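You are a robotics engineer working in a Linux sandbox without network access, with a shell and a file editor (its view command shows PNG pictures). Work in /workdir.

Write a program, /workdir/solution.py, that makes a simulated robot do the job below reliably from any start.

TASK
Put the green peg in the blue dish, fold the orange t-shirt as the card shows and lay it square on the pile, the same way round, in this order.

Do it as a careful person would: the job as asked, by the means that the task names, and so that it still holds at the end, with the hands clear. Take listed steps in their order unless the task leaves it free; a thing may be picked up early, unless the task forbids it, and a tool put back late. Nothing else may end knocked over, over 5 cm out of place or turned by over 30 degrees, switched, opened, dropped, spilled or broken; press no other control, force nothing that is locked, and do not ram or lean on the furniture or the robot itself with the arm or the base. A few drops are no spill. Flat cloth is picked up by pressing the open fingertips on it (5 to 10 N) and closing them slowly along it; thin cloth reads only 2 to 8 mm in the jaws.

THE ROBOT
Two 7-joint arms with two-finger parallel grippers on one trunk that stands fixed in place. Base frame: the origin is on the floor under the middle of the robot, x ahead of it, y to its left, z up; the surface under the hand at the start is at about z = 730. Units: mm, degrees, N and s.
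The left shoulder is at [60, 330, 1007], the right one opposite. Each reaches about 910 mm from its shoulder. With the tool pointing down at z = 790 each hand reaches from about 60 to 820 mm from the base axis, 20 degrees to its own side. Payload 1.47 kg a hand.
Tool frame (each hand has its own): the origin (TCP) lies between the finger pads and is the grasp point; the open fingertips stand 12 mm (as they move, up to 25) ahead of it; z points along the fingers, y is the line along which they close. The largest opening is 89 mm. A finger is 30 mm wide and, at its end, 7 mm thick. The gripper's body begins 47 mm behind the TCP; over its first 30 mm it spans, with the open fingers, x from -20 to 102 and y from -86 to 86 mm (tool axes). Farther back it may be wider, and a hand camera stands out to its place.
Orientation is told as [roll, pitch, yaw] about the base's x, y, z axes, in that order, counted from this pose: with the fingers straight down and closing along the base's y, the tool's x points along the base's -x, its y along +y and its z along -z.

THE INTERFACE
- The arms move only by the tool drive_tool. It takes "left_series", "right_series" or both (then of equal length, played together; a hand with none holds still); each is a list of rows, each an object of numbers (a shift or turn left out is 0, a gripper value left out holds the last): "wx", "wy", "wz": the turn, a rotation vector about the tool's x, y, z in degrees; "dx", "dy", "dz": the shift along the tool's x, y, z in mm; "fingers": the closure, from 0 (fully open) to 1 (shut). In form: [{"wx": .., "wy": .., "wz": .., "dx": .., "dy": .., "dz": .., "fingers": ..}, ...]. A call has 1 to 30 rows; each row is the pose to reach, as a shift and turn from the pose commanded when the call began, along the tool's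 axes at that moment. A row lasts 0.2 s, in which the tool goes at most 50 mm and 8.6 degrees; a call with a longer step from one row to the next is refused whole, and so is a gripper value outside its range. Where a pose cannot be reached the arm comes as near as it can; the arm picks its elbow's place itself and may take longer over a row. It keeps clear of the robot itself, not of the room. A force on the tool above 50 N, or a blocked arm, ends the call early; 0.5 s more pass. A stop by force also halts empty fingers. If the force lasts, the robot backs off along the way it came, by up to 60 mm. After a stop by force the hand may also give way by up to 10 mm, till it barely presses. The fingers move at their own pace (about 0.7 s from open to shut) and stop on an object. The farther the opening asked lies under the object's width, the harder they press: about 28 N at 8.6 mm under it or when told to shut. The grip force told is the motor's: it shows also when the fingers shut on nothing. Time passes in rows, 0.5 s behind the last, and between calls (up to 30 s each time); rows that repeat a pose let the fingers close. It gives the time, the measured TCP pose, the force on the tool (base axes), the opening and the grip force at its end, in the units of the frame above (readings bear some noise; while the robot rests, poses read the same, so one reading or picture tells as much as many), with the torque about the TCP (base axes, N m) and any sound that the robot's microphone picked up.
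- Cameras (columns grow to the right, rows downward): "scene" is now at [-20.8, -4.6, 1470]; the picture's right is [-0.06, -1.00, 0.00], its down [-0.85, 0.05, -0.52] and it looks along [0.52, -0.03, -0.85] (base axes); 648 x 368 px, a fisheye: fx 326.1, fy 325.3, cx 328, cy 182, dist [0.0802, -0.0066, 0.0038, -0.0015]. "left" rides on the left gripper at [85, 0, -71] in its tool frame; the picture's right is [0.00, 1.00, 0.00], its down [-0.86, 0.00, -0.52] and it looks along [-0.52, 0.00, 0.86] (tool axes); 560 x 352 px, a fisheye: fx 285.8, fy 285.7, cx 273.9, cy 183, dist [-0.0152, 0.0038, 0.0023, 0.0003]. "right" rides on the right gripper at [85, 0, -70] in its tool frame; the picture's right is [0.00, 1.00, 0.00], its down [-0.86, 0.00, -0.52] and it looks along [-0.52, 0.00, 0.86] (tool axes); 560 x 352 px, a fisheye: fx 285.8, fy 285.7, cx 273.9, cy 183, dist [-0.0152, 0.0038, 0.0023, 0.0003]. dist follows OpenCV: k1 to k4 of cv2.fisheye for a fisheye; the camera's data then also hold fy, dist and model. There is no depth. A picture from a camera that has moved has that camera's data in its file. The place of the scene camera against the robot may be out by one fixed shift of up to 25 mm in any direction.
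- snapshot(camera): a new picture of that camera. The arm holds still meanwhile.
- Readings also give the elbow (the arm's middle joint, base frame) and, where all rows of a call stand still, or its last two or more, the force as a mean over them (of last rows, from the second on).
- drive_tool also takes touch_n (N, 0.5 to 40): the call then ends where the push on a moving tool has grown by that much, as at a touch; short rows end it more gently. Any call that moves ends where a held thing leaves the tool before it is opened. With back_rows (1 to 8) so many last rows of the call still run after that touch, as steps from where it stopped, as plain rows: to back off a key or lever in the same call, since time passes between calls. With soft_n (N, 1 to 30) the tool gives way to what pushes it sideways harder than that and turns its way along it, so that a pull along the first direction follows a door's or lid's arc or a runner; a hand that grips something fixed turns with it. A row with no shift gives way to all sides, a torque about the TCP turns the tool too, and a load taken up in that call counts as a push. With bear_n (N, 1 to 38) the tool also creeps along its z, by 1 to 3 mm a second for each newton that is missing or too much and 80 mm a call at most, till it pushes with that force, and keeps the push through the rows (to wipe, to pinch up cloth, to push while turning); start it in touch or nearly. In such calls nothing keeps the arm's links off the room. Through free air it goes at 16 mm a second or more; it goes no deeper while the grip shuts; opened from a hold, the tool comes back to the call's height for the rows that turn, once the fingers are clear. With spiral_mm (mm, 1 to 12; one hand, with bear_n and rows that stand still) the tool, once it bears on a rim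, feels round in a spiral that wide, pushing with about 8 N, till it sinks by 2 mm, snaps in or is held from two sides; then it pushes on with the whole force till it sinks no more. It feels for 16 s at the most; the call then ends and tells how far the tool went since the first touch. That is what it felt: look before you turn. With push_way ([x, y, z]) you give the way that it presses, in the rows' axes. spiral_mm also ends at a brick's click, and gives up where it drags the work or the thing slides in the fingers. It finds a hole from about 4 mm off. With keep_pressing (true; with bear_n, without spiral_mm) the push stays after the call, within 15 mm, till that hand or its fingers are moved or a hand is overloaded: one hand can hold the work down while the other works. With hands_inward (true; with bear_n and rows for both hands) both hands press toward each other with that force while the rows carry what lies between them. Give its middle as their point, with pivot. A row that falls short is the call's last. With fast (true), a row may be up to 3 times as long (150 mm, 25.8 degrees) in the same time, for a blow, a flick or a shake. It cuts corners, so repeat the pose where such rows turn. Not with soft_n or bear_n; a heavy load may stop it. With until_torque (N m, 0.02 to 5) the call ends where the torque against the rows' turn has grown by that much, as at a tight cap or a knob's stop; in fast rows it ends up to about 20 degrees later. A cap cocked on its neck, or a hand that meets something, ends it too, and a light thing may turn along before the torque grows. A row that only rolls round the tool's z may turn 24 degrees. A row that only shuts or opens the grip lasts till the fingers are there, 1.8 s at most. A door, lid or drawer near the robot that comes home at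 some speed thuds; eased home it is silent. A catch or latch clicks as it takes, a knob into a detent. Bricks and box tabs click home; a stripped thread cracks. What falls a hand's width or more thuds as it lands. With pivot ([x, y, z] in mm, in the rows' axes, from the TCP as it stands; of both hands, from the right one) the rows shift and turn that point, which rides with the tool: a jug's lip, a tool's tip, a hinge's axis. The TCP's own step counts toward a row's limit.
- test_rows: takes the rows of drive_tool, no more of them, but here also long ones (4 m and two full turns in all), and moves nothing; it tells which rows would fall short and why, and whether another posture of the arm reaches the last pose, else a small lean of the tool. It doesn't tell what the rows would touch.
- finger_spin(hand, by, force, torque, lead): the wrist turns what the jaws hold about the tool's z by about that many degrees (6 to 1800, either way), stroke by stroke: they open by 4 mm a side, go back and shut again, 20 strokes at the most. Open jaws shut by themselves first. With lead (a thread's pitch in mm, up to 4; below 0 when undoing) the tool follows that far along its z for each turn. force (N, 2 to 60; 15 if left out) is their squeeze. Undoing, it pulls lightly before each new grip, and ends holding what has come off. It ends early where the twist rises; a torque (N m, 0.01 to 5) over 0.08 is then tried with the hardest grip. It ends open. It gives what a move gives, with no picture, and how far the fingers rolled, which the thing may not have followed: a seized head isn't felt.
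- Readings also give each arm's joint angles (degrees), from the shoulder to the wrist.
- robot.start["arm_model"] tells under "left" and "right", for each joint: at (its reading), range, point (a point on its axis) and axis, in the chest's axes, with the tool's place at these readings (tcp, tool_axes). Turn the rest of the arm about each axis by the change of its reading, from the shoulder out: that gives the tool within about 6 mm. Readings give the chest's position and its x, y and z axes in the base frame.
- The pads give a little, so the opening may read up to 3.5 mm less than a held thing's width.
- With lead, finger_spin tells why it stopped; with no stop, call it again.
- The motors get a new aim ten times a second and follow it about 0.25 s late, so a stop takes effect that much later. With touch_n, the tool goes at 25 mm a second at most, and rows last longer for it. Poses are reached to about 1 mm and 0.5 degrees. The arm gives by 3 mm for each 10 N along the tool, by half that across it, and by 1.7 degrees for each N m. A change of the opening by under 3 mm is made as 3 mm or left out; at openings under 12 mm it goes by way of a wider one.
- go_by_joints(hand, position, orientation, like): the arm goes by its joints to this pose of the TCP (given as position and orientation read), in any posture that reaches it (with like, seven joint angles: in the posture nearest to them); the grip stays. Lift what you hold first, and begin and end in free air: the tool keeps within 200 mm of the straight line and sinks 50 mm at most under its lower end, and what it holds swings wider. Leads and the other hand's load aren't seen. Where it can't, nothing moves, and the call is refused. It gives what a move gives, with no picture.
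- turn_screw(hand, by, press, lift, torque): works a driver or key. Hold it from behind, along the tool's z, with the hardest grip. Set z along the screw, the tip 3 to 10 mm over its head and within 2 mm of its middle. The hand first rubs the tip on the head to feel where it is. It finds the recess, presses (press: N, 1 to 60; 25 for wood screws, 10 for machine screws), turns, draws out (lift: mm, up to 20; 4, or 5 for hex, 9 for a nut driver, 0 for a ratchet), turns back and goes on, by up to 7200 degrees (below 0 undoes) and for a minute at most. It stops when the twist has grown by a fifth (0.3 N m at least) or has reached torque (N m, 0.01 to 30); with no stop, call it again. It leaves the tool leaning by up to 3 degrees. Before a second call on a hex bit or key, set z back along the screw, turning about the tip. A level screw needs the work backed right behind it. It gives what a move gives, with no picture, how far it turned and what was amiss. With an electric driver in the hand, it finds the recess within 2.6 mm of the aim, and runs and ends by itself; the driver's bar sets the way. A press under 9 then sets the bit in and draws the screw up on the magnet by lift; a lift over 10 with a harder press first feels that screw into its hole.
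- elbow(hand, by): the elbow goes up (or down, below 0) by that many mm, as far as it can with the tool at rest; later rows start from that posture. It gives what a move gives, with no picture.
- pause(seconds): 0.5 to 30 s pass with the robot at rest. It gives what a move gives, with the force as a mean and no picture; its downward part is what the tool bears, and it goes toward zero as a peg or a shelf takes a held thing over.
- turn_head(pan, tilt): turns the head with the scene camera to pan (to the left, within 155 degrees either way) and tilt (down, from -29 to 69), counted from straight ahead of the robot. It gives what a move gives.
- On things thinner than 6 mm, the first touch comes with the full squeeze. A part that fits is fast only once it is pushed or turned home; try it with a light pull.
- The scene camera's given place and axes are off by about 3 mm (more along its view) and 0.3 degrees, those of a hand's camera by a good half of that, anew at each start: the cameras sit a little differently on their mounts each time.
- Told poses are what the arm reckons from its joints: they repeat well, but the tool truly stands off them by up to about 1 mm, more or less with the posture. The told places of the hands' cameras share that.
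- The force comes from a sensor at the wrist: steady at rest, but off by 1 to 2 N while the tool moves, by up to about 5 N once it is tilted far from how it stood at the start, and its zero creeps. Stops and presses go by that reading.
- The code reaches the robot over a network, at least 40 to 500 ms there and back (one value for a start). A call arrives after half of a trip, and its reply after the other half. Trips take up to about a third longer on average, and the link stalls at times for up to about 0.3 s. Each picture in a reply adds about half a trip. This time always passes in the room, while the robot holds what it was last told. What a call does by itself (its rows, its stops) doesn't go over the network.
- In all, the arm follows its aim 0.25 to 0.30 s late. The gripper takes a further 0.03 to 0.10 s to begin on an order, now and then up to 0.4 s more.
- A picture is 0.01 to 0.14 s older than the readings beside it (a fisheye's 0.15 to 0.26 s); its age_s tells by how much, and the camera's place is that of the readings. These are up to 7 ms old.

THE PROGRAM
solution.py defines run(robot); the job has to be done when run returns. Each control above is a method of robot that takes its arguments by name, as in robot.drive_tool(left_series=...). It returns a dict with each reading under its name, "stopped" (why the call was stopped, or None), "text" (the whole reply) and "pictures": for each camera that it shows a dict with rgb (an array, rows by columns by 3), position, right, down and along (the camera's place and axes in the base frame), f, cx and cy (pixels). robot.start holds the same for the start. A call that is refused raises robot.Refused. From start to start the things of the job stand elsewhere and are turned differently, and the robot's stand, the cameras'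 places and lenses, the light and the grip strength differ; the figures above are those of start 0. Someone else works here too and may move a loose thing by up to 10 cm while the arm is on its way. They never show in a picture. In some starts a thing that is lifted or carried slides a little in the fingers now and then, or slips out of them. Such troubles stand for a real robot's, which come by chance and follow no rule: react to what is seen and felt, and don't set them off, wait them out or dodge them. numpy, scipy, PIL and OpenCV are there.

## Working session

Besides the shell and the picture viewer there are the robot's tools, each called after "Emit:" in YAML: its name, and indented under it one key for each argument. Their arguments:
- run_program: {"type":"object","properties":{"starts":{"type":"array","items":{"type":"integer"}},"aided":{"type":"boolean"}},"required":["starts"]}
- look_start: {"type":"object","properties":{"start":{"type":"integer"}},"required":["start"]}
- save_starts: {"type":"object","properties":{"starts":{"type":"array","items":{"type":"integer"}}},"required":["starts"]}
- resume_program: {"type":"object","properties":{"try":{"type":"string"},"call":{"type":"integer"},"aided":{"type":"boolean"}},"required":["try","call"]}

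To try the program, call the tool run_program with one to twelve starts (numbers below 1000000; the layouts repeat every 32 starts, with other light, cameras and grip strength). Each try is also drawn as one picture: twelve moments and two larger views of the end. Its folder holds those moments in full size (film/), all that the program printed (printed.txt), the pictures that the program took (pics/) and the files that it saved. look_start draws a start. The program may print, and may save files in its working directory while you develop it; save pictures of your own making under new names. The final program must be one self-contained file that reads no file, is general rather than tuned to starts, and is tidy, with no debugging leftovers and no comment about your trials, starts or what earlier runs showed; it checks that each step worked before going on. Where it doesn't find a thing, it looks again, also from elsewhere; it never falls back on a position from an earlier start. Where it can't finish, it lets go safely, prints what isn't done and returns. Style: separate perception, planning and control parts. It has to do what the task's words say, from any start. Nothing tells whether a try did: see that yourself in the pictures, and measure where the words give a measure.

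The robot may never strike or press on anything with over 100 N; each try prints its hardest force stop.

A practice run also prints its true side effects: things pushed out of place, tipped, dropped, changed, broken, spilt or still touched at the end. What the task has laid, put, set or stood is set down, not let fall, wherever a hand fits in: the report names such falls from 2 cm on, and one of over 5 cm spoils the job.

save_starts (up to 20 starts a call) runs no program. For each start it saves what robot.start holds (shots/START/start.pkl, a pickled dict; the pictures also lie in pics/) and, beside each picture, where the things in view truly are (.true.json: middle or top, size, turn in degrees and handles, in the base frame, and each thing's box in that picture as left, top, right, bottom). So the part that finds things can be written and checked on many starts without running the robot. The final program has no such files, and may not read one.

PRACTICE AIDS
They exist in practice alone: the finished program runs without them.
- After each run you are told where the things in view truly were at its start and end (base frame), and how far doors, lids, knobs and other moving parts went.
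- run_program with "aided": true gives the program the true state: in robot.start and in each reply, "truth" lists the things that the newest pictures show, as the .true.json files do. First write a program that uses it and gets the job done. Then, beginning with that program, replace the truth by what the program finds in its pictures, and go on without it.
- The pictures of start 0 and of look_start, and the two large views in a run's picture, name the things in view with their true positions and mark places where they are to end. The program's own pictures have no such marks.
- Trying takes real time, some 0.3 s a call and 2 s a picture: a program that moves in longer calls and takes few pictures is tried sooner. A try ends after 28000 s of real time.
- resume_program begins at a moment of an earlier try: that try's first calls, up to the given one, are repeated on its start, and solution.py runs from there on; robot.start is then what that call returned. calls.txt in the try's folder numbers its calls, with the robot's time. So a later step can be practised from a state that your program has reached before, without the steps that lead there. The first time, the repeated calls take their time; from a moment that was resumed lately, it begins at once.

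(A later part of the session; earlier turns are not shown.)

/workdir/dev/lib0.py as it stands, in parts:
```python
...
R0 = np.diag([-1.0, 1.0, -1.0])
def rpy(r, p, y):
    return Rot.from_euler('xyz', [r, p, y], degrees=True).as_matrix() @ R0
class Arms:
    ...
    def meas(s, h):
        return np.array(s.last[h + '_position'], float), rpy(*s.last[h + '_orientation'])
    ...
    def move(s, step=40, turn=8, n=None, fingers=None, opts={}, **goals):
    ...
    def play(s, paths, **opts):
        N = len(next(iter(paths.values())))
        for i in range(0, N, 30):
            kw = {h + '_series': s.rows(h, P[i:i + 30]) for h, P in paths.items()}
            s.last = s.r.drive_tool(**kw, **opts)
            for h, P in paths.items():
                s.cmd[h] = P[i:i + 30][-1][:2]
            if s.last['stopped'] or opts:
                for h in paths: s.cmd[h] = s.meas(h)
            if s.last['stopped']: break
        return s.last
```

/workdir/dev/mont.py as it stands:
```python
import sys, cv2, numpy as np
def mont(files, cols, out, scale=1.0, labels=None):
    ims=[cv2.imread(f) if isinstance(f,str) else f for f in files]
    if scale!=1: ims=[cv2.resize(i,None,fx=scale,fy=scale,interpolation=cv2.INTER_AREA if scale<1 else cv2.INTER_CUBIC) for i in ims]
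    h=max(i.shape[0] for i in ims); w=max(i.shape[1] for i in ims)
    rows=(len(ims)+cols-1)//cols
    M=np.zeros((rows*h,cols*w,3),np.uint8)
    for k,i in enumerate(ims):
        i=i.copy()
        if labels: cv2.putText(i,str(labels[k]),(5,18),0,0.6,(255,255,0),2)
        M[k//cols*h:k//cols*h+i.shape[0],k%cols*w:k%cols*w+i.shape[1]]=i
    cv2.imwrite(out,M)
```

Emit:
run_program:
  starts: [2]
  aided: true

```text
start 2: the program ran to its end; ended at 14 s after 9 calls; force stops 0; side effects: none; picture: runs/002_start2/film.png
truly, at the start (base frame, mm): green peg middle [474.0, 86.0, 738.0], turned -27.0 degrees; kid dish top [727.0, 225.0, 735.0], turned -90.0 degrees; orange t-shirt middle [536.0, -115.0, 732.0], its own corners (two of the hem, then the upper outer ends) [[304.0, -282.0, 732.0], [305.0, 51.0, 732.0], [651.0, 137.0, 733.0], [651.0, -368.0, 733.0]], the middle of its top edge [739.0, -115.0, 732.0], 100% lying open; folded t-shirt middle [450.0, 251.0, 761.0], turned -82.0 degrees; folded t-shirt middle [452.0, 248.0, 740.0], turned -85.0 degrees; teal mailer right inner wall middle [406.0, 427.0, 731.0], turned to -0.0 degrees (shut 90.0, open 0.0); teal mailer right wall top middle [406.0, 459.0, 731.0], turned to -0.0 degrees (shut 90.0, open 0.0); folding card middle [854.0, -200.0, 845.0], turned -92.0 degrees; teal mailer right outer wall middle [406.0, 492.0, 731.0], turned to -0.0 degrees (shut 90.0, open 0.0); blue dish middle [727.0, 225.0, 744.0], turned -90.0 degrees; teal mailer right back ear middle [486.0, 502.0, 731.0], turned to 0.0 degrees (shut 90.0, open 0.0); teal mailer right front ear middle [327.0, 503.0, 731.0], turned to -0.0 degrees (shut 90.0, open 0.0)
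truly, at the end (base frame, mm): green peg middle [474.0, 86.0, 738.0], turned -27.0 degrees; kid dish top [727.0, 225.0, 735.0], turned -90.0 degrees; orange t-shirt middle [536.0, -115.0, 732.0], its own corners (two of the hem, then the upper outer ends) [[304.0, -282.0, 732.0], [305.0, 51.0, 732.0], [651.0, 137.0, 733.0], [651.0, -368.0, 733.0]], the middle of its top edge [739.0, -115.0, 732.0], 100% lying open; folded t-shirt middle [450.0, 251.0, 761.0], turned -82.0 degrees; teal mailer right inner wall middle [406.0, 427.0, 731.0], turned to -0.0 degrees (shut 90.0, open 0.0); folded t-shirt middle [452.0, 248.0, 740.0], turned -85.0 degrees; teal mailer right wall top middle [406.0, 459.0, 731.0], turned to -0.0 degrees (shut 90.0, open 0.0); teal mailer right outer wall middle [406.0, 492.0, 731.0], turned to -0.0 degrees (shut 90.0, open 0.0); teal mailer right front ear middle [327.0, 503.0, 731.0], turned to -0.0 degrees (shut 90.0, open 0.0); teal mailer right back ear middle [486.0, 502.0, 731.0], turned to 0.0 degrees (shut 90.0, open 0.0); teal mailer right lid wing middle [567.0, 511.0, 731.0], turned to 0.0 degrees (shut 90.0, open 0.0); teal mailer middle [406.0, 605.0, 731.0], turned -90.0 degrees; teal mailer front wall middle [325.0, 605.0, 731.0], turned to 0.0 degrees (shut 90.0, open 0.0); teal mailer back wall middle [487.0, 605.0, 731.0], turned to -0.0 degrees (shut 90.0, open 0.0); teal mailer lid middle [567.0, 605.0, 731.0], turned to -0.0 degrees (shut 90.0, open 0.0)
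truly, parts that move: teal mailer right inner wall turns from 90 (shut) to 0 (open) degrees: -0 at the start, -0 to -0 on the way, -0 at the end; teal mailer right wall top turns from 90 (shut) to 0 (open) degrees: -0 at the start, -0 to -0 on the way, -0 at the end; teal mailer right outer wall turns from 90 (shut) to 0 (open) degrees: -0 at the start, -0 to -0 on the way, -0 at the end; teal mailer right back ear turns from 90 (shut) to 0 (open) degrees: 0 at the start, 0 to 0 on the way, 0 at the end; teal mailer right front ear turns from 90 (shut) to 0 (open) degrees: -0 at the start, -0 to -0 on the way, -0 at the end; teal mailer right lid wing turns from 90 (shut) to 0 (open) degrees: 0 at the start, 0 to 0 on the way, 0 at the end; teal mailer front wall turns from 90 (shut) to 0 (open) degrees: 0 at the start, 0 to 0 on the way, 0 at the end; teal mailer back wall turns from 90 (shut) to 0 (open) degrees: -0 at the start, -0 to -0 on the way, -0 at the end
ints allow a turn about the tool's z of", "right joints allow a turn about the tool's z of", 'chest position', 'chest axes', 'head pan, tilt', 'truth', 'pictures']) dict_keys([])
taken
time: 4.2
left_position: [399.6, 349.7, 1050.0]
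left_orientation: [-0.1, 0.1, 0.1]
left_ft_force: [0.0, -0.2, 0.0]
left_wrist_torque: [0.03, 0.0, 0.0]
left_opening: 88.9
left_gripper_force: 0.1
left_joint angles: [30.6, -31.0, -26.3, 128.6, -13.3, 80.0, -170.0]
left_elbow: [-22.9, 406.1, 1282.0]
right_position: [720.2, -109.6, 829.4]
right_orientation: [-0.1, -34.7, 0.2]
right_ft_force: [-0.1, -0.1, -0.3]
right_wrist_torque: [0.03, -0.03, 0.03]
right_opening: 88.9
right_gripper_force: 0.1
right_joint angles: [41.0, 40.2, -23.7, 102.5, 1.3, 8.0, -154.7]
right_elbow: [244.0, -198.0, 1199.9]
right joints allow a turn about the tool's z of: [360.0, -60.0]
chest position: [-0.0, -0.1, 1006.8]
chest axes: [[1.0, 0.0001, 0.0], [-0.0001, 1.0, 0.0], [0.0, 0.0, 1.0]]
head pan, tilt: [7.4, 55.1]
time: 7.3
left_position: [399.5, 349.9, 1049.8]
left_orientation: [-0.1, 0.1, 0.1]
left_ft_force: [0.0, -0.3, -0.2]
left_wrist_torque: [0.03, -0.01, 0.0]
left_opening: 88.9
left_gripper_force: 0.0
left_joint angles: [30.6, -31.0, -26.4, 128.6, -13.3, 80.0, -170.0]
left_elbow: [-22.9, 406.1, 1282.0]
right_position: [720.0, -288.2, 829.7]
right_orientation: [-0.1, -34.8, 0.2]
right_ft_force: [-0.1, -0.3, -0.1]
right_wrist_torque: [0.05, -0.01, 0.04]
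right_opening: 88.9
right_gripper_force: 0.0
right_joint angles: [1.6, 32.2, -0.6, 112.2, -24.4, 0.7, -154.7]
right_elbow: [260.9, -324.9, 1227.1]
right joints allow a turn about the tool's z of: [360.0, -50.0]
chest position: [-0.0, -0.1, 1006.8]
chest axes: [[1.0, 0.0, 0.0], [0.0, 1.0, 0.0], [0.0, 0.0, 1.0]]
head pan, tilt: [7.4, 55.1]
time: 13.4
left_position: [399.5, 349.9, 1049.9]
left_orientation: [-0.1, 0.1, 0.1]
left_ft_force: [0.1, -0.2, -0.1]
left_wrist_torque: [0.02, 0.01, 0.0]
left_opening: 88.9
left_gripper_force: 0.2
left_joint angles: [30.6, -31.0, -26.4, 128.6, -13.3, 80.0, -170.0]
left_elbow: [-22.9, 406.1, 1282.0]
right_position: [400.8, -499.4, 1050.6]
right_orientation: [0.2, -0.1, 0.2]
right_ft_force: [0.0, 0.0, 0.2]
right_wrist_torque: [0.0, 0.01, 0.0]
right_opening: 88.9
right_gripper_force: 0.1
right_joint angles: [-121.3, 52.2, 123.8, 119.1, -41.1, 94.8, -168.3]
right_elbow: [-13.8, -535.0, 1210.1]
chest position: [-0.0, -0.1, 1006.8]
chest axes: [[1.0, 0.0, 0.0], [0.0, 1.0, 0.0], [0.0, 0.0, 1.0]]
head pan, tilt: [-9.9, 45.1]
```

```bash
cd /workdir; ls -R runs/002_start2; cat runs/002_start2/calls.txt; head -40 runs/002_start2/printed.txt; python3 -c "
import sys,glob,cv2; sys.path.insert(0,'dev')
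from mont import mont
f=sorted(glob.glob('runs/002_start2/pics/*right.png'))
mont([cv2.rotate(cv2.imread(x),cv2.ROTATE_180) for x in f[-3:]],2,'dev/m1.png',scale=1.7)
"
```

```text
runs/002_start2:
calls.txt
film
film.png
pics
printed.txt
solution.py

runs/002_start2/film:
00_0s.png
01_0s.png
02_7s.png
03_7s.png
04_7s.png
05_13s.png
06_13s.png
07_14s.png
08_14s.png
09_14s.png
10_14s.png
11_14s.png

runs/002_start2/pics:
000_left.json
000_left.png
000_right.json
000_right.png
000_scene.json
000_scene.png
002_right.json
002_right.png
004_right.json
004_right.png
007_right.json
007_right.png
011_scene.json
011_scene.png
1 2.0 s drive_tool
2 2.2 s snapshot
3 4.2 s drive_tool
4 4.5 s snapshot
5 7.3 s drive_tool
6 7.6 s snapshot
7 11.9 s drive_tool
8 13.4 s turn_head
9 13.7 s snapshot
time: 2.0
left_position: [399.4, 350.1, 1049.7]
left_orientation: [-0.1, 0.1, 0.1]
left_ft_force: [0.1, -0.2, 0.0]
left_wrist_torque: [0.03, 0.0, 0.0]
left_opening: 88.9
left_gripper_force: 0.0
left_joint angles: [30.5, -31.0, -26.4, 128.6, -13.3, 80.0, -170.0]
left_elbow: [-22.9, 406.1, 1282.0]
right_position: [620.5, -199.9, 899.8]
right_orientation: [0.1, -24.9, 0.0]
right_ft_force: [-0.1, -0.4, 0.1]
right_wrist_torque: [0.07, 0.0, 0.02]
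right_opening: 88.9
right_gripper_force: 0.1
right_joint angles: [62.1, 17.3, -48.4, 123.7, 15.5, 21.2, -175.6]
right_elbow: [150.9, -241.9, 1275.8]
left joints allow a turn about the tool's z of: [70.0, -360.0]
right joints allow a turn about the tool's z of: [360.0, -10.0]
chest position: [-0.0, -0.1, 1006.8]
chest axes: [[1.0, 0.0001, 0.0], [-0.0001, 1.0, 0.0], [0.0, 0.0, 1.0]]
head pan, tilt: [7.4, 55.1]
dict_keys(['stopped', 'text', 'time', 'left_position', 'left_orientation', 'left_ft_force', 'left_wrist_torque', 'left_opening', 'left_gripper_force', 'left_joint angles', 'left_elbow', 'right_position', 'right_orientation', 'right_ft_force', 'right_wrist_torque', 'right_opening', 'right_gripper_force', 'right_joint angles', 'right_elbow', "left joints allow a turn about the tool's z of", "right joints allow a turn about the tool's z of", 'chest position', 'chest axes', 'head pan, tilt', 'truth', 'pictures']) dict_keys([])
taken
time: 4.2
left_position: [399.6, 349.7, 1050.0]
left_orientation: [-0.1, 0.1, 0.1]
left_ft_force: [0.0, -0.2, 0.0]
left_wrist_torque: [0.03, 0.0, 0.0]
left_opening: 88.9
left_gripper_force: 0.1
left_joint angles: [30.6, -31.0, -26.3, 128.6, -13.3, 80.0, -170.0]
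left_elbow: [-22.9, 406.1, 1282.0]
right_position: [720.2, -109.6, 829.4]
right_orientation: [-0.1, -34.7, 0.2]
right_ft_force: [-0.1, -0.1, -0.3]
right_wrist_torque: [0.03, -0.03, 0.03]
right_opening: 88.9
right_gripper_force: 0.1
right_joint angles: [41.0, 40.2, -23.7, 102.5, 1.3, 8.0, -154.7]
```

View /workdir/dev/m1.png

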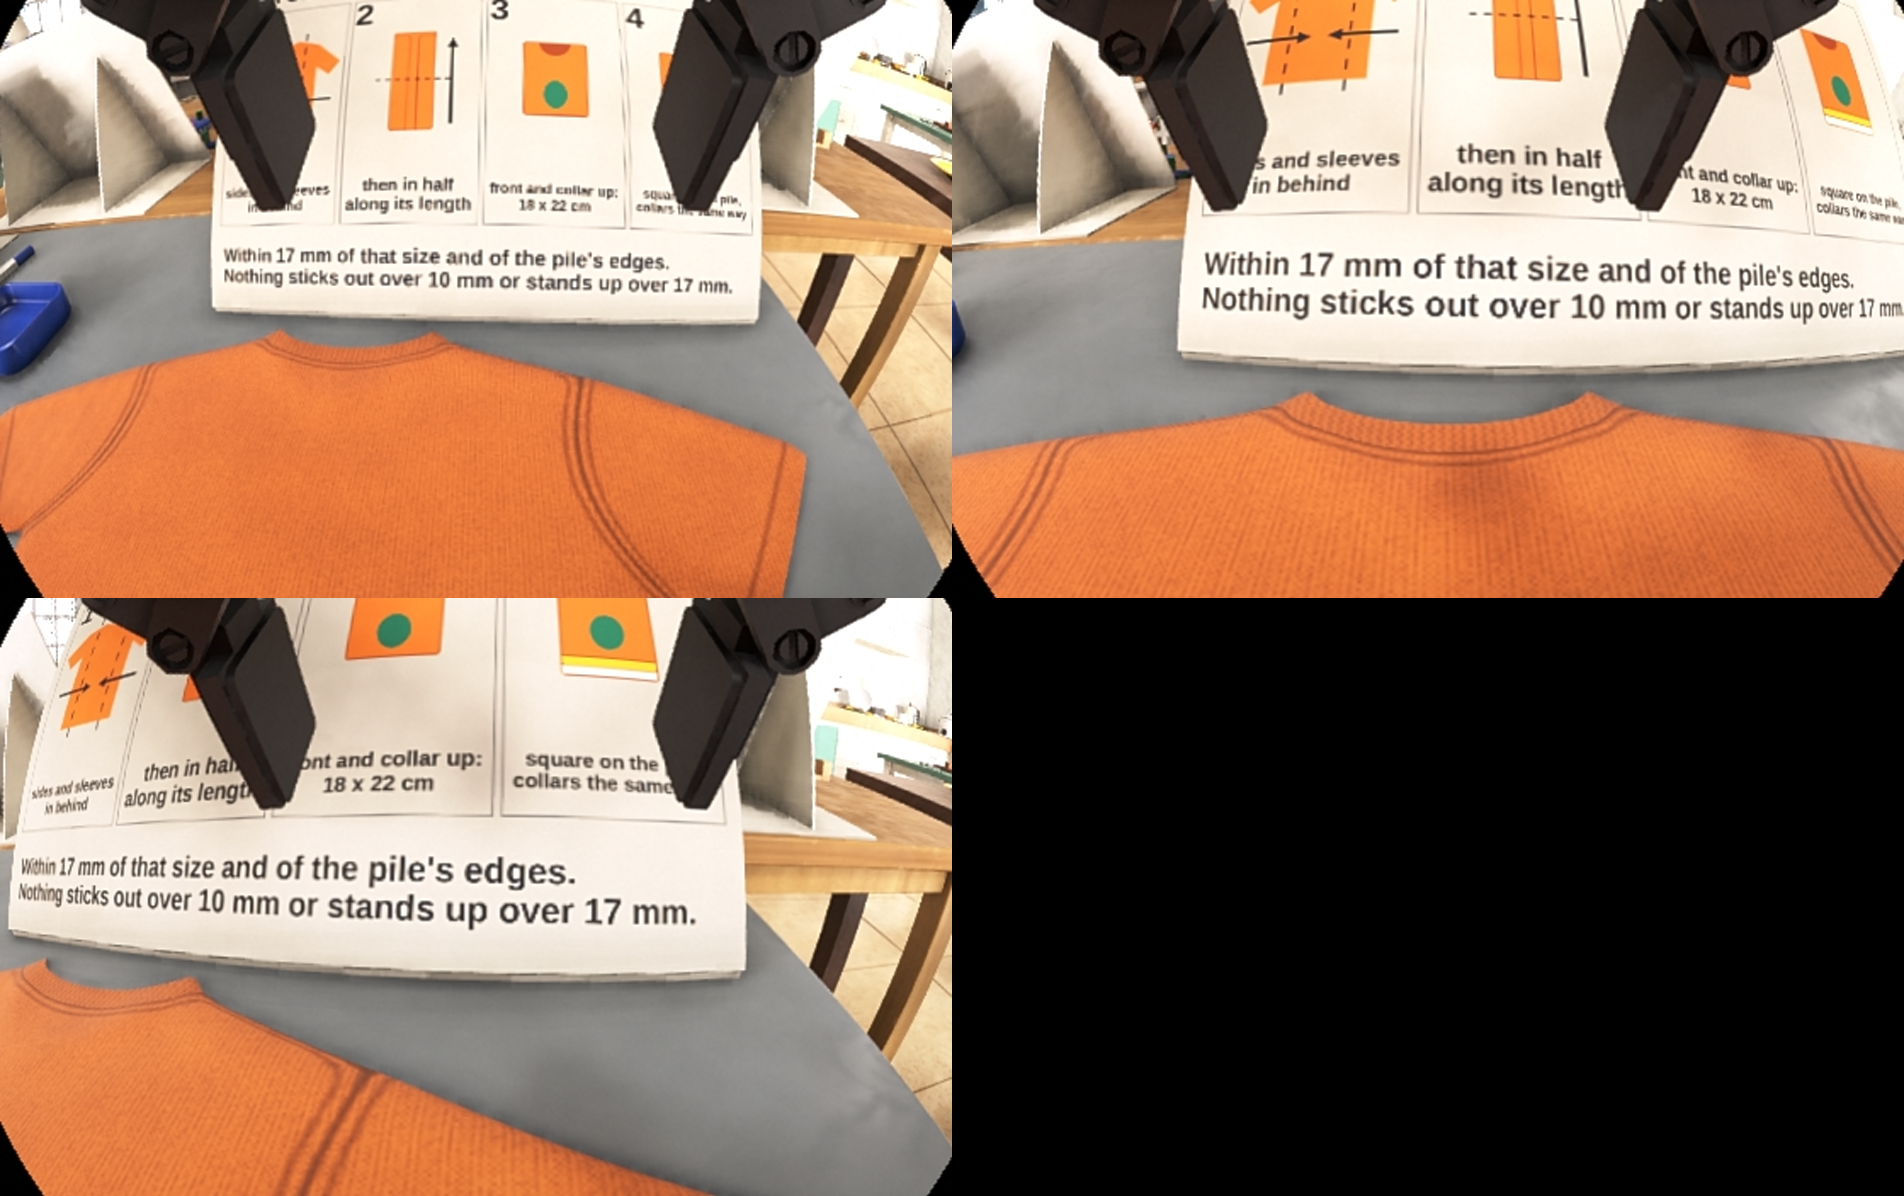

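View /workdir/runs/002_start2/film.png

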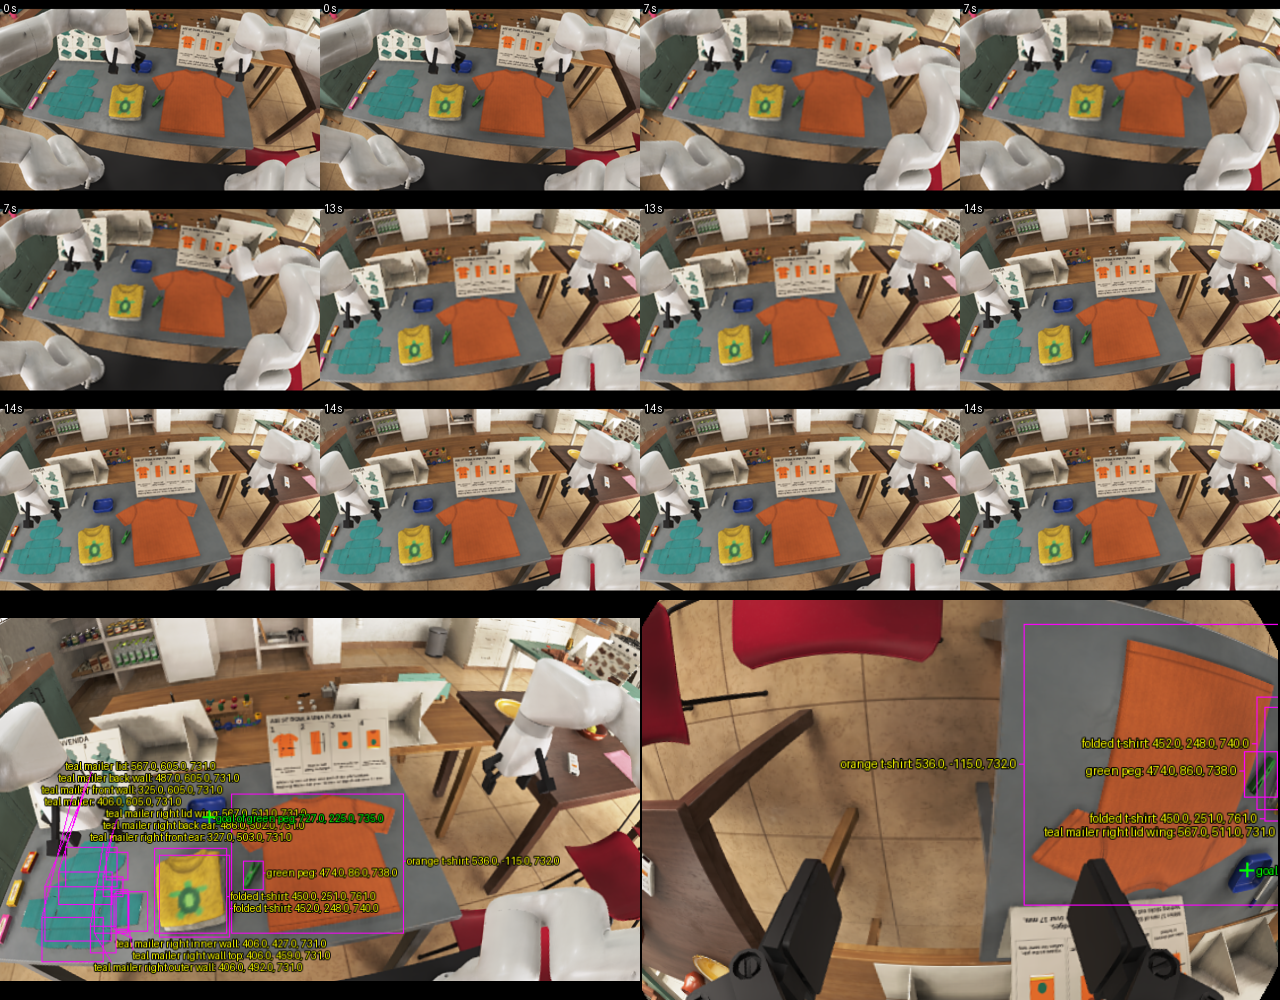

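```bash
cd /workdir; cat >> dev/lib0.py <<'E'
def look_at(cam, target, up=(0,0,1)):
    a = np.array(target, float) - np.array(cam, float); a /= np.linalg.norm(a)
    r = np.cross(np.array(up, float), a); r /= np.linalg.norm(r)
    d = np.cross(a, r)
    C = np.array([[0, 1, 0], [-0.856, 0, -0.517], [-0.517, 0, 0.856]]).T
    Q = np.array([r, d, a]).T @ C.T
    Q = Rot.from_matrix(Q).as_matrix()
    return np.array(cam) - Q @ np.array([85, 0, -71.]), Q
def brief(r, hands=('left','right'), tag=''):
    print(tag, 't', r['time'], 'stop', r['stopped'], *[f"| {h} {r[h+'_position']} {r[h+'_orientation']} F{r[h+'_ft_force']} o{r[h+'_opening']} g{r[h+'_gripper_force']}" for h in hands])
    for t in r.get('truth', []) or []:
        if t['name'] == 'orange t-shirt' and r['pictures']: print('     ', {k: v for k, v in t.items() if k not in ('name', 'box', 'corners')})
E
cat dev/lib0.py > solution.py; cat >> solution.py <<'E'
def run(robot):
    A = Arms(robot); t0=time.time()
    D = rpy(0,0,0)
    def snap(tag):
        brief(robot.snapshot(camera='left'),('right',),tag); robot.snapshot(camera='right'); print('wall',time.time()-t0)
    r = A.move(right=([325, -262, 790], D), left=look_at([440,-20,860],[325,-262,740]), fingers=None)
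    print(r['text'])
    r = A.move(right=([325, -262, 765], D), fingers=0.55, n=4); brief(r)
    r = A.move(right=([325, -262, 735], D), opts=dict(touch_n=3), n=6); print(r['text'])
    snap('touch')
    p,Q=A.cmd['right']
    r = A.play(dict(right=[(p,D,0.55)]*5+[(p,D,f) for f in np.linspace(0.55,1,12)]+[(p,D,1)]*2), bear_n=7); print(r['text'])
    snap('pinch')
    p,Q=A.cmd['right']
    r = A.move(right=(p+[0,15,40], D), step=10); brief(r)
    snap('lift')
    r = A.move(right=(p+[0,70,70], D), step=15); brief(r)
    snap('lift')
    r = A.move(right=(p+[0,130,10], D), step=15); brief(r)
    snap('down')
    r = A.move(right=(p+[0,130,10], D), fingers=0.6,n=3); brief(r)
    snap('open')
    r = A.move(right=(p+[0,130,150], D)); brief(r)
    snap('up')
E
```

```text
(no output)
```

Emit:
run_program:
  starts: [2]
  aided: true

```text
start 2: the program crashed; ended at 8 s after 4 calls; force stops 0; side effects: none; picture: runs/003_start2/film.png
truly, at the start (base frame, mm): green peg middle [474.0, 86.0, 738.0], turned -27.0 degrees; kid dish top [727.0, 225.0, 735.0], turned -90.0 degrees; orange t-shirt middle [536.0, -115.0, 732.0], its own corners (two of the hem, then the upper outer ends) [[304.0, -282.0, 732.0], [305.0, 51.0, 732.0], [651.0, 137.0, 733.0], [651.0, -368.0, 733.0]], the middle of its top edge [739.0, -115.0, 732.0], 100% lying open; folded t-shirt middle [450.0, 251.0, 761.0], turned -82.0 degrees; folded t-shirt middle [452.0, 248.0, 740.0], turned -85.0 degrees; teal mailer right inner wall middle [406.0, 427.0, 731.0], turned to -0.0 degrees (shut 90.0, open 0.0); teal mailer right wall top middle [406.0, 459.0, 731.0], turned to -0.0 degrees (shut 90.0, open 0.0); folding card middle [854.0, -200.0, 845.0], turned -92.0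 degrees; teal mailer right outer wall middle [406.0, 492.0, 731.0], turned to -0.0 degrees (shut 90.0, open 0.0); blue dish middle [727.0, 225.0, 744.0], turned -90.0 degrees; teal mailer right back ear middle [486.0, 502.0, 731.0], turned to 0.0 degrees (shut 90.0, open 0.0); teal mailer right front ear middle [327.0, 503.0, 731.0], turned to -0.0 degrees (shut 90.0, open 0.0)
truly, at the end (base frame, mm): green peg middle [474.0, 86.0, 738.0], turned -27.0 degrees; kid dish top [727.0, 225.0, 735.0], turned -90.0 degrees; orange t-shirt middle [536.0, -115.0, 732.0], its own corners (two of the hem, then the upper outer ends) [[304.0, -282.0, 732.0], [305.0, 51.0, 732.0], [651.0, 137.0, 733.0], [651.0, -368.0, 733.0]], the middle of its top edge [739.0, -115.0, 732.0], 100% lying open; folded t-shirt middle [450.0, 251.0, 761.0], turned -82.0 degrees; folded t-shirt middle [452.0, 248.0, 740.0], turned -85.0 degrees; blue dish middle [727.0, 225.0, 744.0], turned -90.0 degrees
truly, parts that move: teal mailer right inner wall turns from 90 (shut) to 0 (open) degrees: -0 at the start, -0 to -0 on the way, -0 at the end; teal mailer right wall top turns from 90 (shut) to 0 (open) degrees: -0 at the start, -0 to -0 on the way, -0 at the end; teal mailer right outer wall turns from 90 (shut) to 0 (open) degrees: -0 at the start, -0 to -0 on the way, -0 at the end; teal mailer right back ear turns from 90 (shut) to 0 (open) degrees: 0 at the start, 0 to 0 on the way, 0 at the end; teal mailer right front ear turns from 90 (shut) to 0 (open) degrees: -0 at the start, -0 to -0 on the way, -0 at the end
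0, 427.9, 898.8]
left hand out of reach, approached as far as the arm can: row 12 (row 12: joint 2, 7 at its end (1 is at the shoulder); short by 21.0 mm and 7.0 degrees)
right_position: [357.5, -256.3, 829.4]
right_orientation: [0.0, 0.0, 0.0]
right_ft_force: [0.0, 0.1, 0.2]
right_wrist_torque: [-0.02, 0.0, 0.0]
right_opening: 88.9
right_gripper_force: 0.1
right_joint angles: [63.2, -27.1, -53.4, 158.8, -32.4, 43.0, -142.0]
right_elbow: [49.9, -442.9, 1281.8]
left joints allow a turn about the tool's z of: [0.0, -350.0]
right joints allow a turn about the tool's z of: [360.0, -50.0]
chest position: [-0.0, -0.1, 1006.8]
chest axes: [[1.0, 0.0, 0.0], [0.0, 1.0, 0.0], [0.0, 0.0, 1.0]]
head pan, tilt: [7.4, 55.1]
 t 5.0 stop None | left [398.3, -37.7, 897.5] [-8.3, -26.7, -81.9] F[0.2, -0.4, -0.3] o88.9 g0.0 | right [358.0, -256.0, 804.5] [0.0, 0.0, 0.0] F[0.1, -0.2, 0.4] o39.6 g0.1
time: 7.1
left_position: [398.2, -37.7, 897.5]
left_orientation: [-8.3, -26.7, -81.9]
left_ft_force: [0.1, -0.5, -0.2]
left_wrist_torque: [0.03, 0.01, -0.01]
left_opening: 88.9
left_gripper_force: 0.0
left_joint angles: [149.3, -115.8, -65.2, 125.6, -92.9, 96.8, -175.3]
left_elbow: [319.1, 429.0, 899.8]
right_position: [357.1, -256.1, 774.2]
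right_orientation: [0.0, 0.0, 0.0]
right_ft_force: [-0.4, -0.1, 0.0]
right_wrist_torque: [0.04, -0.06, 0.0]
right_opening: 39.6
right_gripper_force: 0.0
right_joint angles: [73.2, -11.9, -64.8, 161.4, -25.2, 25.9, -148.2]
right_elbow: [94.1, -380.0, 1298.1]
right joints allow a turn about the tool's z of: [340.0, -50.0]
chest position: [-0.0, -0.1, 1006.8]
chest axes: [[1.0, 0.0, 0.0], [0.0, 1.0, 0.0], [0.0, 0.0, 1.0]]
head pan, tilt: [7.4, 55.1]
Traceback (most recent call last):
  File "solution.py", line 63, in run
    snap('touch')
    ~~~~^^^^^^^^^
  File "solution.py", line 58, in snap
    brief(robot.snapshot(camera='left'),('right',),tag); robot.snapshot(camera='right'); print('wall',time.time()-t0)
    ~~~~~^^^^^^^^^^^^^^^^^^^^^^^^^^^^^^^^^^^^^^^^^^^^^^
  File "solution.py", line 51, in brief
    print(tag, 't', r['time'], 'stop', r['stopped'], *[f"| {h} {r[h+'_position']} {r[h+'_orientation']} F{r[h+'_ft_force']} o{r[h+'_opening']} g{r[h+'_gripper_force']}" for h in hands])
                    ~^^^^^^^^
KeyError: 'time'
```

```bash
cd /workdir; cat > dev/kin.py <<'E'
class Kin:
    def __init__(s, start, hand):
        m = start['arm_model'][hand]
        C = np.array(start['chest axes'], float).T; c = np.array(start['chest position'], float)
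        s.q0 = np.radians(m['at']); s.lim = np.radians(m['range'])
        s.pt = np.array(m['point']) @ C.T + c
        ax = np.array(m['axis']) @ C.T; s.ax = ax / np.linalg.norm(ax, axis=1)[:, None]
        s.tcp = C @ np.array(m['tcp']) + c
        s.Q = Rot.from_matrix(C @ np.array(m['tool_axes']).T).as_matrix()
        s.K = np.array([[[0, -a[2], a[1]], [a[2], 0, -a[0]], [-a[1], a[0], 0]] for a in s.ax]); s.K2 = s.K @ s.K
    def fk(s, q):
        R = np.eye(3); t = np.zeros(3); P = np.zeros((7, 3)); A = np.zeros((7, 3))
        d = q - s.q0
        Rs = np.eye(3) + np.sin(d)[:, None, None] * s.K + (1 - np.cos(d))[:, None, None] * s.K2
        for i in range(7):
            P[i] = R @ s.pt[i] + t; A[i] = R @ s.ax[i]
            R = R @ Rs[i]; t = P[i] - R @ s.pt[i]
        return R @ s.tcp + t, R @ s.Q, P, A
    def ik(s, p, Q, q, it=80, rest=None):
        q = np.array(q, float); lo, hi = s.lim[:, 0] + 0.05, s.lim[:, 1] - 0.05
        for k in range(it):
            x, R, P, A = s.fk(q)
            e = np.r_[(p - x) / 300, Rot.from_matrix(Q @ R.T).as_rotvec()]
            J = np.r_[np.cross(A, x - P).T / 300, A.T]
            n = np.linalg.norm(e)
            if n < 1e-3 and (rest is None or k > 25): break
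            Ji = J.T @ np.linalg.inv(J @ J.T + (1e-4 + 0.02 * min(n, 1)) * np.eye(6))
            dq = Ji @ e
            if rest is not None and k < it - 20: dq += (np.eye(7) - Ji @ J) @ (0.2 * (rest - q) * np.array([.2, .2, 1, .1, 1, .1, .1]))
            q = np.clip(q + dq * min(1, 0.4 / max(np.abs(dq).max(), 1e-9)), lo, hi)
        x, R, P, A = s.fk(q)
        return q, np.linalg.norm(p - x), np.degrees(Rot.from_matrix(Q @ R.T).magnitude())
    def solve(s, p, Q):
        p = np.array(p, float); best = None
        w = p - 250 * Q[:, 2] - s.pt[0]
        j1 = np.arctan2(w[1], w[0]) * s.ax[0][2]
        for j7 in (-2, 0, 2):
            for j5 in (0,):
                q0 = np.array([j1, 0.3, 0, 1.9, j5, 0.9, j7])
                q, e, a = s.ik(p, Q, q0, rest=np.array([j1, .3, 0, 1.9, 0, .9, 0]))
                cost = e + 5 * a + abs(q[2]) + abs(q[4]) + .3 * abs(q[6])
                if best is None or cost < best[0]: best = cost, q, e, a
        return np.degrees(best[1]), best[2], best[3]
def to_rpy(Q):
    return [float(v) for v in Rot.from_matrix(Q @ R0).as_euler('xyz', degrees=True)]
def goj(A, h, p, Q, like=None):
    if not hasattr(A, 'kin'): A.kin = {k: Kin(A.r.start if 'arm_model' in A.r.start else MODEL, k) for k in ('left', 'right')}
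    if like is None:
        like, e, a = A.kin[h].solve(p, Q)
        print('goj', h, np.round(p), np.round(like), round(e, 1), round(a, 1))
    A.last = A.r.go_by_joints(hand=h, position=[float(v) for v in p], orientation=to_rpy(Q), like=[float(v) for v in like])
    A.cmd[h] = A.meas(h)
    return A.last
E
python3 - <<'E'
import re,pickle
s=open('/workdir/dev/lib0.py').read()
s=s.replace("""    print(tag, 't',""","""    if 'time' in r: print(tag, 't',""").replace("s.last = s.r.drive_tool(**kw, **opts)","s.last = s.r.drive_tool(**kw, **opts)\n            short = [l for l in s.last['text'].split('\\n') if 'reach' in l]\n            if short: print('SHORT', short)").replace("if s.last['stopped'] or opts:","if s.last['stopped'] or opts or short:").replace("if s.last['stopped']: break","if s.last['stopped'] or short: break")
d=pickle.load(open('/workdir/shots/0/start.pkl','rb'))
s+="MODEL = "+repr({k:d[k] for k in('arm_model','chest axes','chest position')})+"\n"
s+=open('/workdir/dev/kin.py').read()
open('/workdir/dev/lib0.py','w').write(s)
E
cd dev; python3 - <<'E'
from lib0 import *
import pickle
K=Kin(MODEL,'left'); KR=Kin(MODEL,'right')
print(K.fk(np.radians([149.3, -115.8, -65.2, 125.6, -92.9, 96.8, -175.3]))[0])
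print(KR.fk(np.radians([73.2, -11.9, -64.8, 161.4, -25.2, 25.9, -148.2]))[0])
print(KR.fk(np.zeros(7)))
t=time.time()
for x in (260,310,400,500,600,700):
    row=[]
    for tilt in (0,15,30,45,60):
        last=None
        for y in range(0,-700,-10):
            az=np.arctan2(y-330,x-60)
            Q=Rot.from_rotvec(np.radians(tilt)*np.array([np.sin(az),-np.cos(az),0])).as_matrix()@rpy(0,0,180)
            if last is None: q,e,a=K.solve([x,y,755],Q); q=np.radians(q)
            else: q,e,a=K.ik(np.array([x,y,755.]),Q,q)
            if e>1: break
            last=y
        row.append(last)
    print(x,row)
print(time.time()-t)
E
```

```text
[397.92518593 -37.69822399 897.55201205]
[ 356.85365552 -256.04197975  774.01004655]
(array([ -41.23058917, -329.77640079, 1889.22492404]), array([[-9.99999987e-01, -1.58336792e-04,  3.91200182e-05],
       [ 1.58336857e-04, -9.99999987e-01,  1.66902133e-06],
       [ 3.91197535e-05,  1.67521545e-06,  9.99999999e-01]]), array([[  59.834     , -329.812     , 1006.9       ],
       [  59.834     , -329.812     , 1006.9       ],
       [  59.81100639, -329.79830711, 1299.92679122],
       [ 112.28813757, -329.79617773, 1299.89865374],
       [  34.7766934 , -329.75497119, 1642.44054784],
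       [  34.7766934 , -329.75497119, 1642.44054784],
       [ -41.20656807, -329.7867965 , 1739.42489295]]), array([[ 0.00000000e+00,  0.00000000e+00,  1.00000000e+00],
       [ 1.19987411e-04,  9.99999993e-01,  0.00000000e+00],
       [ 5.63333651e-05, -2.93277942e-05,  9.99999998e-01],
       [ 1.00998225e-04,  9.99999995e-01, -1.76544516e-05],
       [-7.04816284e-06, -5.88428649e-06,  1.00000000e+00],
       [ 1.44586439e-04,  9.99999989e-01,  1.58856265e-05],
       [ 3.95399998e-05,  1.52896693e-06,  9.99999999e-01]]))
260 [-360, -430, -480, -510, None]
310 [-350, -410, -460, -490, -500]
400 [-310, -370, -430, -460, -470]
500 [-240, -320, -370, -410, -420]
600 [-150, -240, -300, -340, -350]
700 [-10, -120, -200, -250, -260]
1.0592842102050781
```

```bash
cd /workdir; cat dev/lib0.py > solution.py; cat >> solution.py <<'E'
def run(robot):
    A = Arms(robot); t0=time.time()
    D = rpy(0,0,0)
    def snap(tag):
        brief(robot.snapshot(camera='left'),('right',),tag); robot.snapshot(camera='right'); print('wall',time.time()-t0)
    r = A.move(right=([325, -262, 790], D))
    p,Q=look_at([470,-90,830],[325,-232,760],up=(0,0,-1)); 
    p,Q=look_at([520,-110,900],[325,-232,740],up=(0,0,1)); 
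    p,Q=look_at([540,-110,860],[325,-232,740],up=(0,0,-1)); 
    print(p,to_rpy(Q))
    p,Q=np.array([420,-90,820.]),rpy(0,0,-130)@Rot.from_euler('y',-20,degrees=True).as_matrix()
    print(p,to_rpy(Q), Q[:,2])
    r=goj(A,'left',p,Q)
    print(r['text'])
    r = A.move(right=([325, -262, 765], D), fingers=0.55, n=4); brief(r)
    r = A.move(right=([325, -262, 735], D), opts=dict(touch_n=3), n=6); print(r['text'])
    snap('touch')
    p,Q=A.cmd['right']
    r = A.play(dict(right=[(p,D,0.55)]*5+[(p,D,f) for f in np.linspace(0.55,1,12)]+[(p,D,1)]*2), bear_n=7); print(r['text'])
    snap('pinch')
    p,Q=A.cmd['right']
    r = A.move(right=(p+[0,15,40], D), step=10); brief(r)
    snap('lift')
    r = A.move(right=(p+[0,60,60], D), step=15); brief(r)
    snap('lift')
    r = A.move(right=(p+[0,110,10], D), step=15); brief(r)
    snap('down')
    r = A.move(right=(p+[0,110,10], D), fingers=0.6,n=3); brief(r)
    snap('open')
    r = A.move(right=(p+[0,50,150], D)); brief(r)
    snap('up')
E
```

```text
(no output)
```

Emit:
run_program:
  starts: [2]
  aided: true

```text
start 2: the program ran to its end; ended at 33 s after 24 calls; force stops 0; side effects: none; picture: runs/004_start2/film.png
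truly, at the start (base frame, mm): green peg middle [474.0, 86.0, 738.0], turned -27.0 degrees; kid dish top [727.0, 225.0, 735.0], turned -90.0 degrees; orange t-shirt middle [536.0, -115.0, 732.0], its own corners (two of the hem, then the upper outer ends) [[304.0, -282.0, 732.0], [305.0, 51.0, 732.0], [651.0, 137.0, 733.0], [651.0, -368.0, 733.0]], the middle of its top edge [739.0, -115.0, 732.0], 100% lying open; folded t-shirt middle [450.0, 251.0, 761.0], turned -82.0 degrees; folded t-shirt middle [452.0, 248.0, 740.0], turned -85.0 degrees; teal mailer right inner wall middle [406.0, 427.0, 731.0], turned to -0.0 degrees (shut 90.0, open 0.0); teal mailer right wall top middle [406.0, 459.0, 731.0], turned to -0.0 degrees (shut 90.0, open 0.0); folding card middle [854.0, -200.0, 845.0], turned -92.0 degrees; teal mailer right outer wall middle [406.0, 492.0, 731.0], turned to -0.0 degrees (shut 90.0, open 0.0); blue dish middle [727.0, 225.0, 744.0], turned -90.0 degrees; teal mailer right back ear middle [486.0, 502.0, 731.0], turned to 0.0 degrees (shut 90.0, open 0.0); teal mailer right front ear middle [327.0, 503.0, 731.0], turned to -0.0 degrees (shut 90.0, open 0.0)
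truly, at the end (base frame, mm): green peg middle [474.0, 86.0, 738.0], turned -27.0 degrees; orange t-shirt middle [526.0, -112.0, 734.0], its own corners (two of the hem, then the upper outer ends) [[304.0, -159.0, 742.0], [294.0, 34.0, 732.0], [638.0, 132.0, 732.0], [606.0, -352.0, 732.0]], the middle of its top edge [731.0, -119.0, 732.0], 91% lying open; folded t-shirt middle [452.0, 248.0, 740.0], turned -85.0 degrees; folded t-shirt middle [450.0, 251.0, 761.0], turned -82.0 degrees; folding card middle [854.0, -200.0, 845.0], turned -92.0 degrees; blue dish middle [727.0, 225.0, 744.0], turned -90.0 degrees
truly, parts that move: teal mailer right inner wall turns from 90 (shut) to 0 (open) degrees: -0 at the start, -0 to -0 on the way, -0 at the end; teal mailer right wall top turns from 90 (shut) to 0 (open) degrees: -0 at the start, -0 to -0 on the way, -0 at the end; teal mailer right outer wall turns from 90 (shut) to 0 (open) degrees: -0 at the start, -0 to -0 on the way, -0 at the end; teal mailer right back ear turns from 90 (shut) to 0 (open) degrees: 0 at the start, 0 to 0 on the way, 0 at the end; teal mailer right front ear turns from 90 (shut) to 0 (open) degrees: -0 at the start, -0 to -0 on the way, -0 at the end
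out the tool's z of: [340.0, -60.0]
chest position: [-0.1, -0.0, 1006.8]
chest axes: [[1.0, 0.0, 0.0001], [0.0, 1.0, -0.0001], [-0.0001, 0.0001, 1.0]]
head pan, tilt: [7.4, 55.1]
      {'centre': [532.0, -122.0, 732.0], 'top_z': 747.0, 'own_corners': [[306.0, -263.0, 732.0], [293.0, 33.0, 732.0], [636.0, 134.0, 732.0], [652.0, -369.0, 731.0]], 'lies_open': 1.0, 'neck': [734.0, -115.0, 732.0]}
wall 109.11359071731567
 t 21.2 stop None | left [420.5, -89.8, 820.1] [0.0, -19.9, -130.2] F[0.1, 0.0, -0.6] o88.9 g0.0 | right [325.5, -246.7, 794.5] [-0.3, 0.4, 0.1] F[0.0, 0.0, -0.1] o3.2 g28.2
      {'centre': [529.0, -121.0, 734.0], 'top_z': 783.0, 'own_corners': [[304.0, -248.0, 770.0], [293.0, 34.0, 732.0], [637.0, 133.0, 732.0], [643.0, -370.0, 732.0]], 'lies_open': 1.0, 'neck': [732.0, -118.0, 732.0]}
wall 133.9905183315277
 t 23.7 stop None | left [420.5, -89.8, 820.2] [0.0, -19.9, -130.3] F[0.1, -0.1, -0.7] o88.9 g0.1 | right [325.1, -201.6, 813.8] [-0.4, 0.4, 0.1] F[0.2, -0.2, 0.0] o3.2 g28.1
      {'centre': [527.0, -116.0, 736.0], 'top_z': 802.0, 'own_corners': [[304.0, -203.0, 790.0], [293.0, 34.0, 732.0], [637.0, 133.0, 732.0], [620.0, -359.0, 732.0]], 'lies_open': 0.94, 'neck': [731.0, -118.0, 732.0]}
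wall 160.84184336662292
 t 26.4 stop None | left [420.5, -89.8, 820.2] [0.0, -19.9, -130.3] F[0.1, -0.1, -0.6] o88.9 g0.1 | right [325.7, -152.0, 764.4] [-0.4, 0.4, 0.0] F[-0.2, -0.5, 1.4] o3.2 g27.9
      {'centre': [526.0, -111.0, 734.0], 'top_z': 756.0, 'own_corners': [[304.0, -153.0, 740.0], [294.0, 34.0, 732.0], [638.0, 132.0, 732.0], [606.0, -351.0, 732.0]], 'lies_open': 0.9, 'neck': [731.0, -119.0, 732.0]}
wall 187.8144121170044
 t 29.2 stop None | left [420.5, -89.8, 820.2] [0.0, -19.9, -130.3] F[0.0, -0.2, -0.6] o88.9 g0.1 | right [325.3, -152.0, 764.3] [-0.4, 0.4, 0.1] F[-0.1, 0.0, 0.1] o35.3 g0.1
      {'centre': [526.0, -112.0, 734.0], 'top_z': 756.0, 'own_corners': [[304.0, -159.0, 742.0], [294.0, 34.0, 732.0], [638.0, 132.0, 732.0], [606.0, -352.0, 732.0]], 'lies_open': 0.91, 'neck': [731.0, -119.0, 732.0]}
wall 214.56054663658142
 t 31.8 stop None | left [420.6, -89.8, 820.1] [0.0, -19.9, -130.2] F[0.1, 0.1, -0.6] o88.9 g0.1 | right [326.4, -212.0, 904.6] [-0.2, 0.2, 0.0] F[-0.2, 0.3, -0.1] o35.3 g0.1
      {'centre': [526.0, -112.0, 734.0], 'top_z': 756.0, 'own_corners': [[304.0, -159.0, 742.0], [294.0, 34.0, 732.0], [638.0, 132.0, 732.0], [606.0, -352.0, 732.0]], 'lies_open': 0.91, 'neck': [731.0, -119.0, 732.0]}
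wall 230.9365828037262
```

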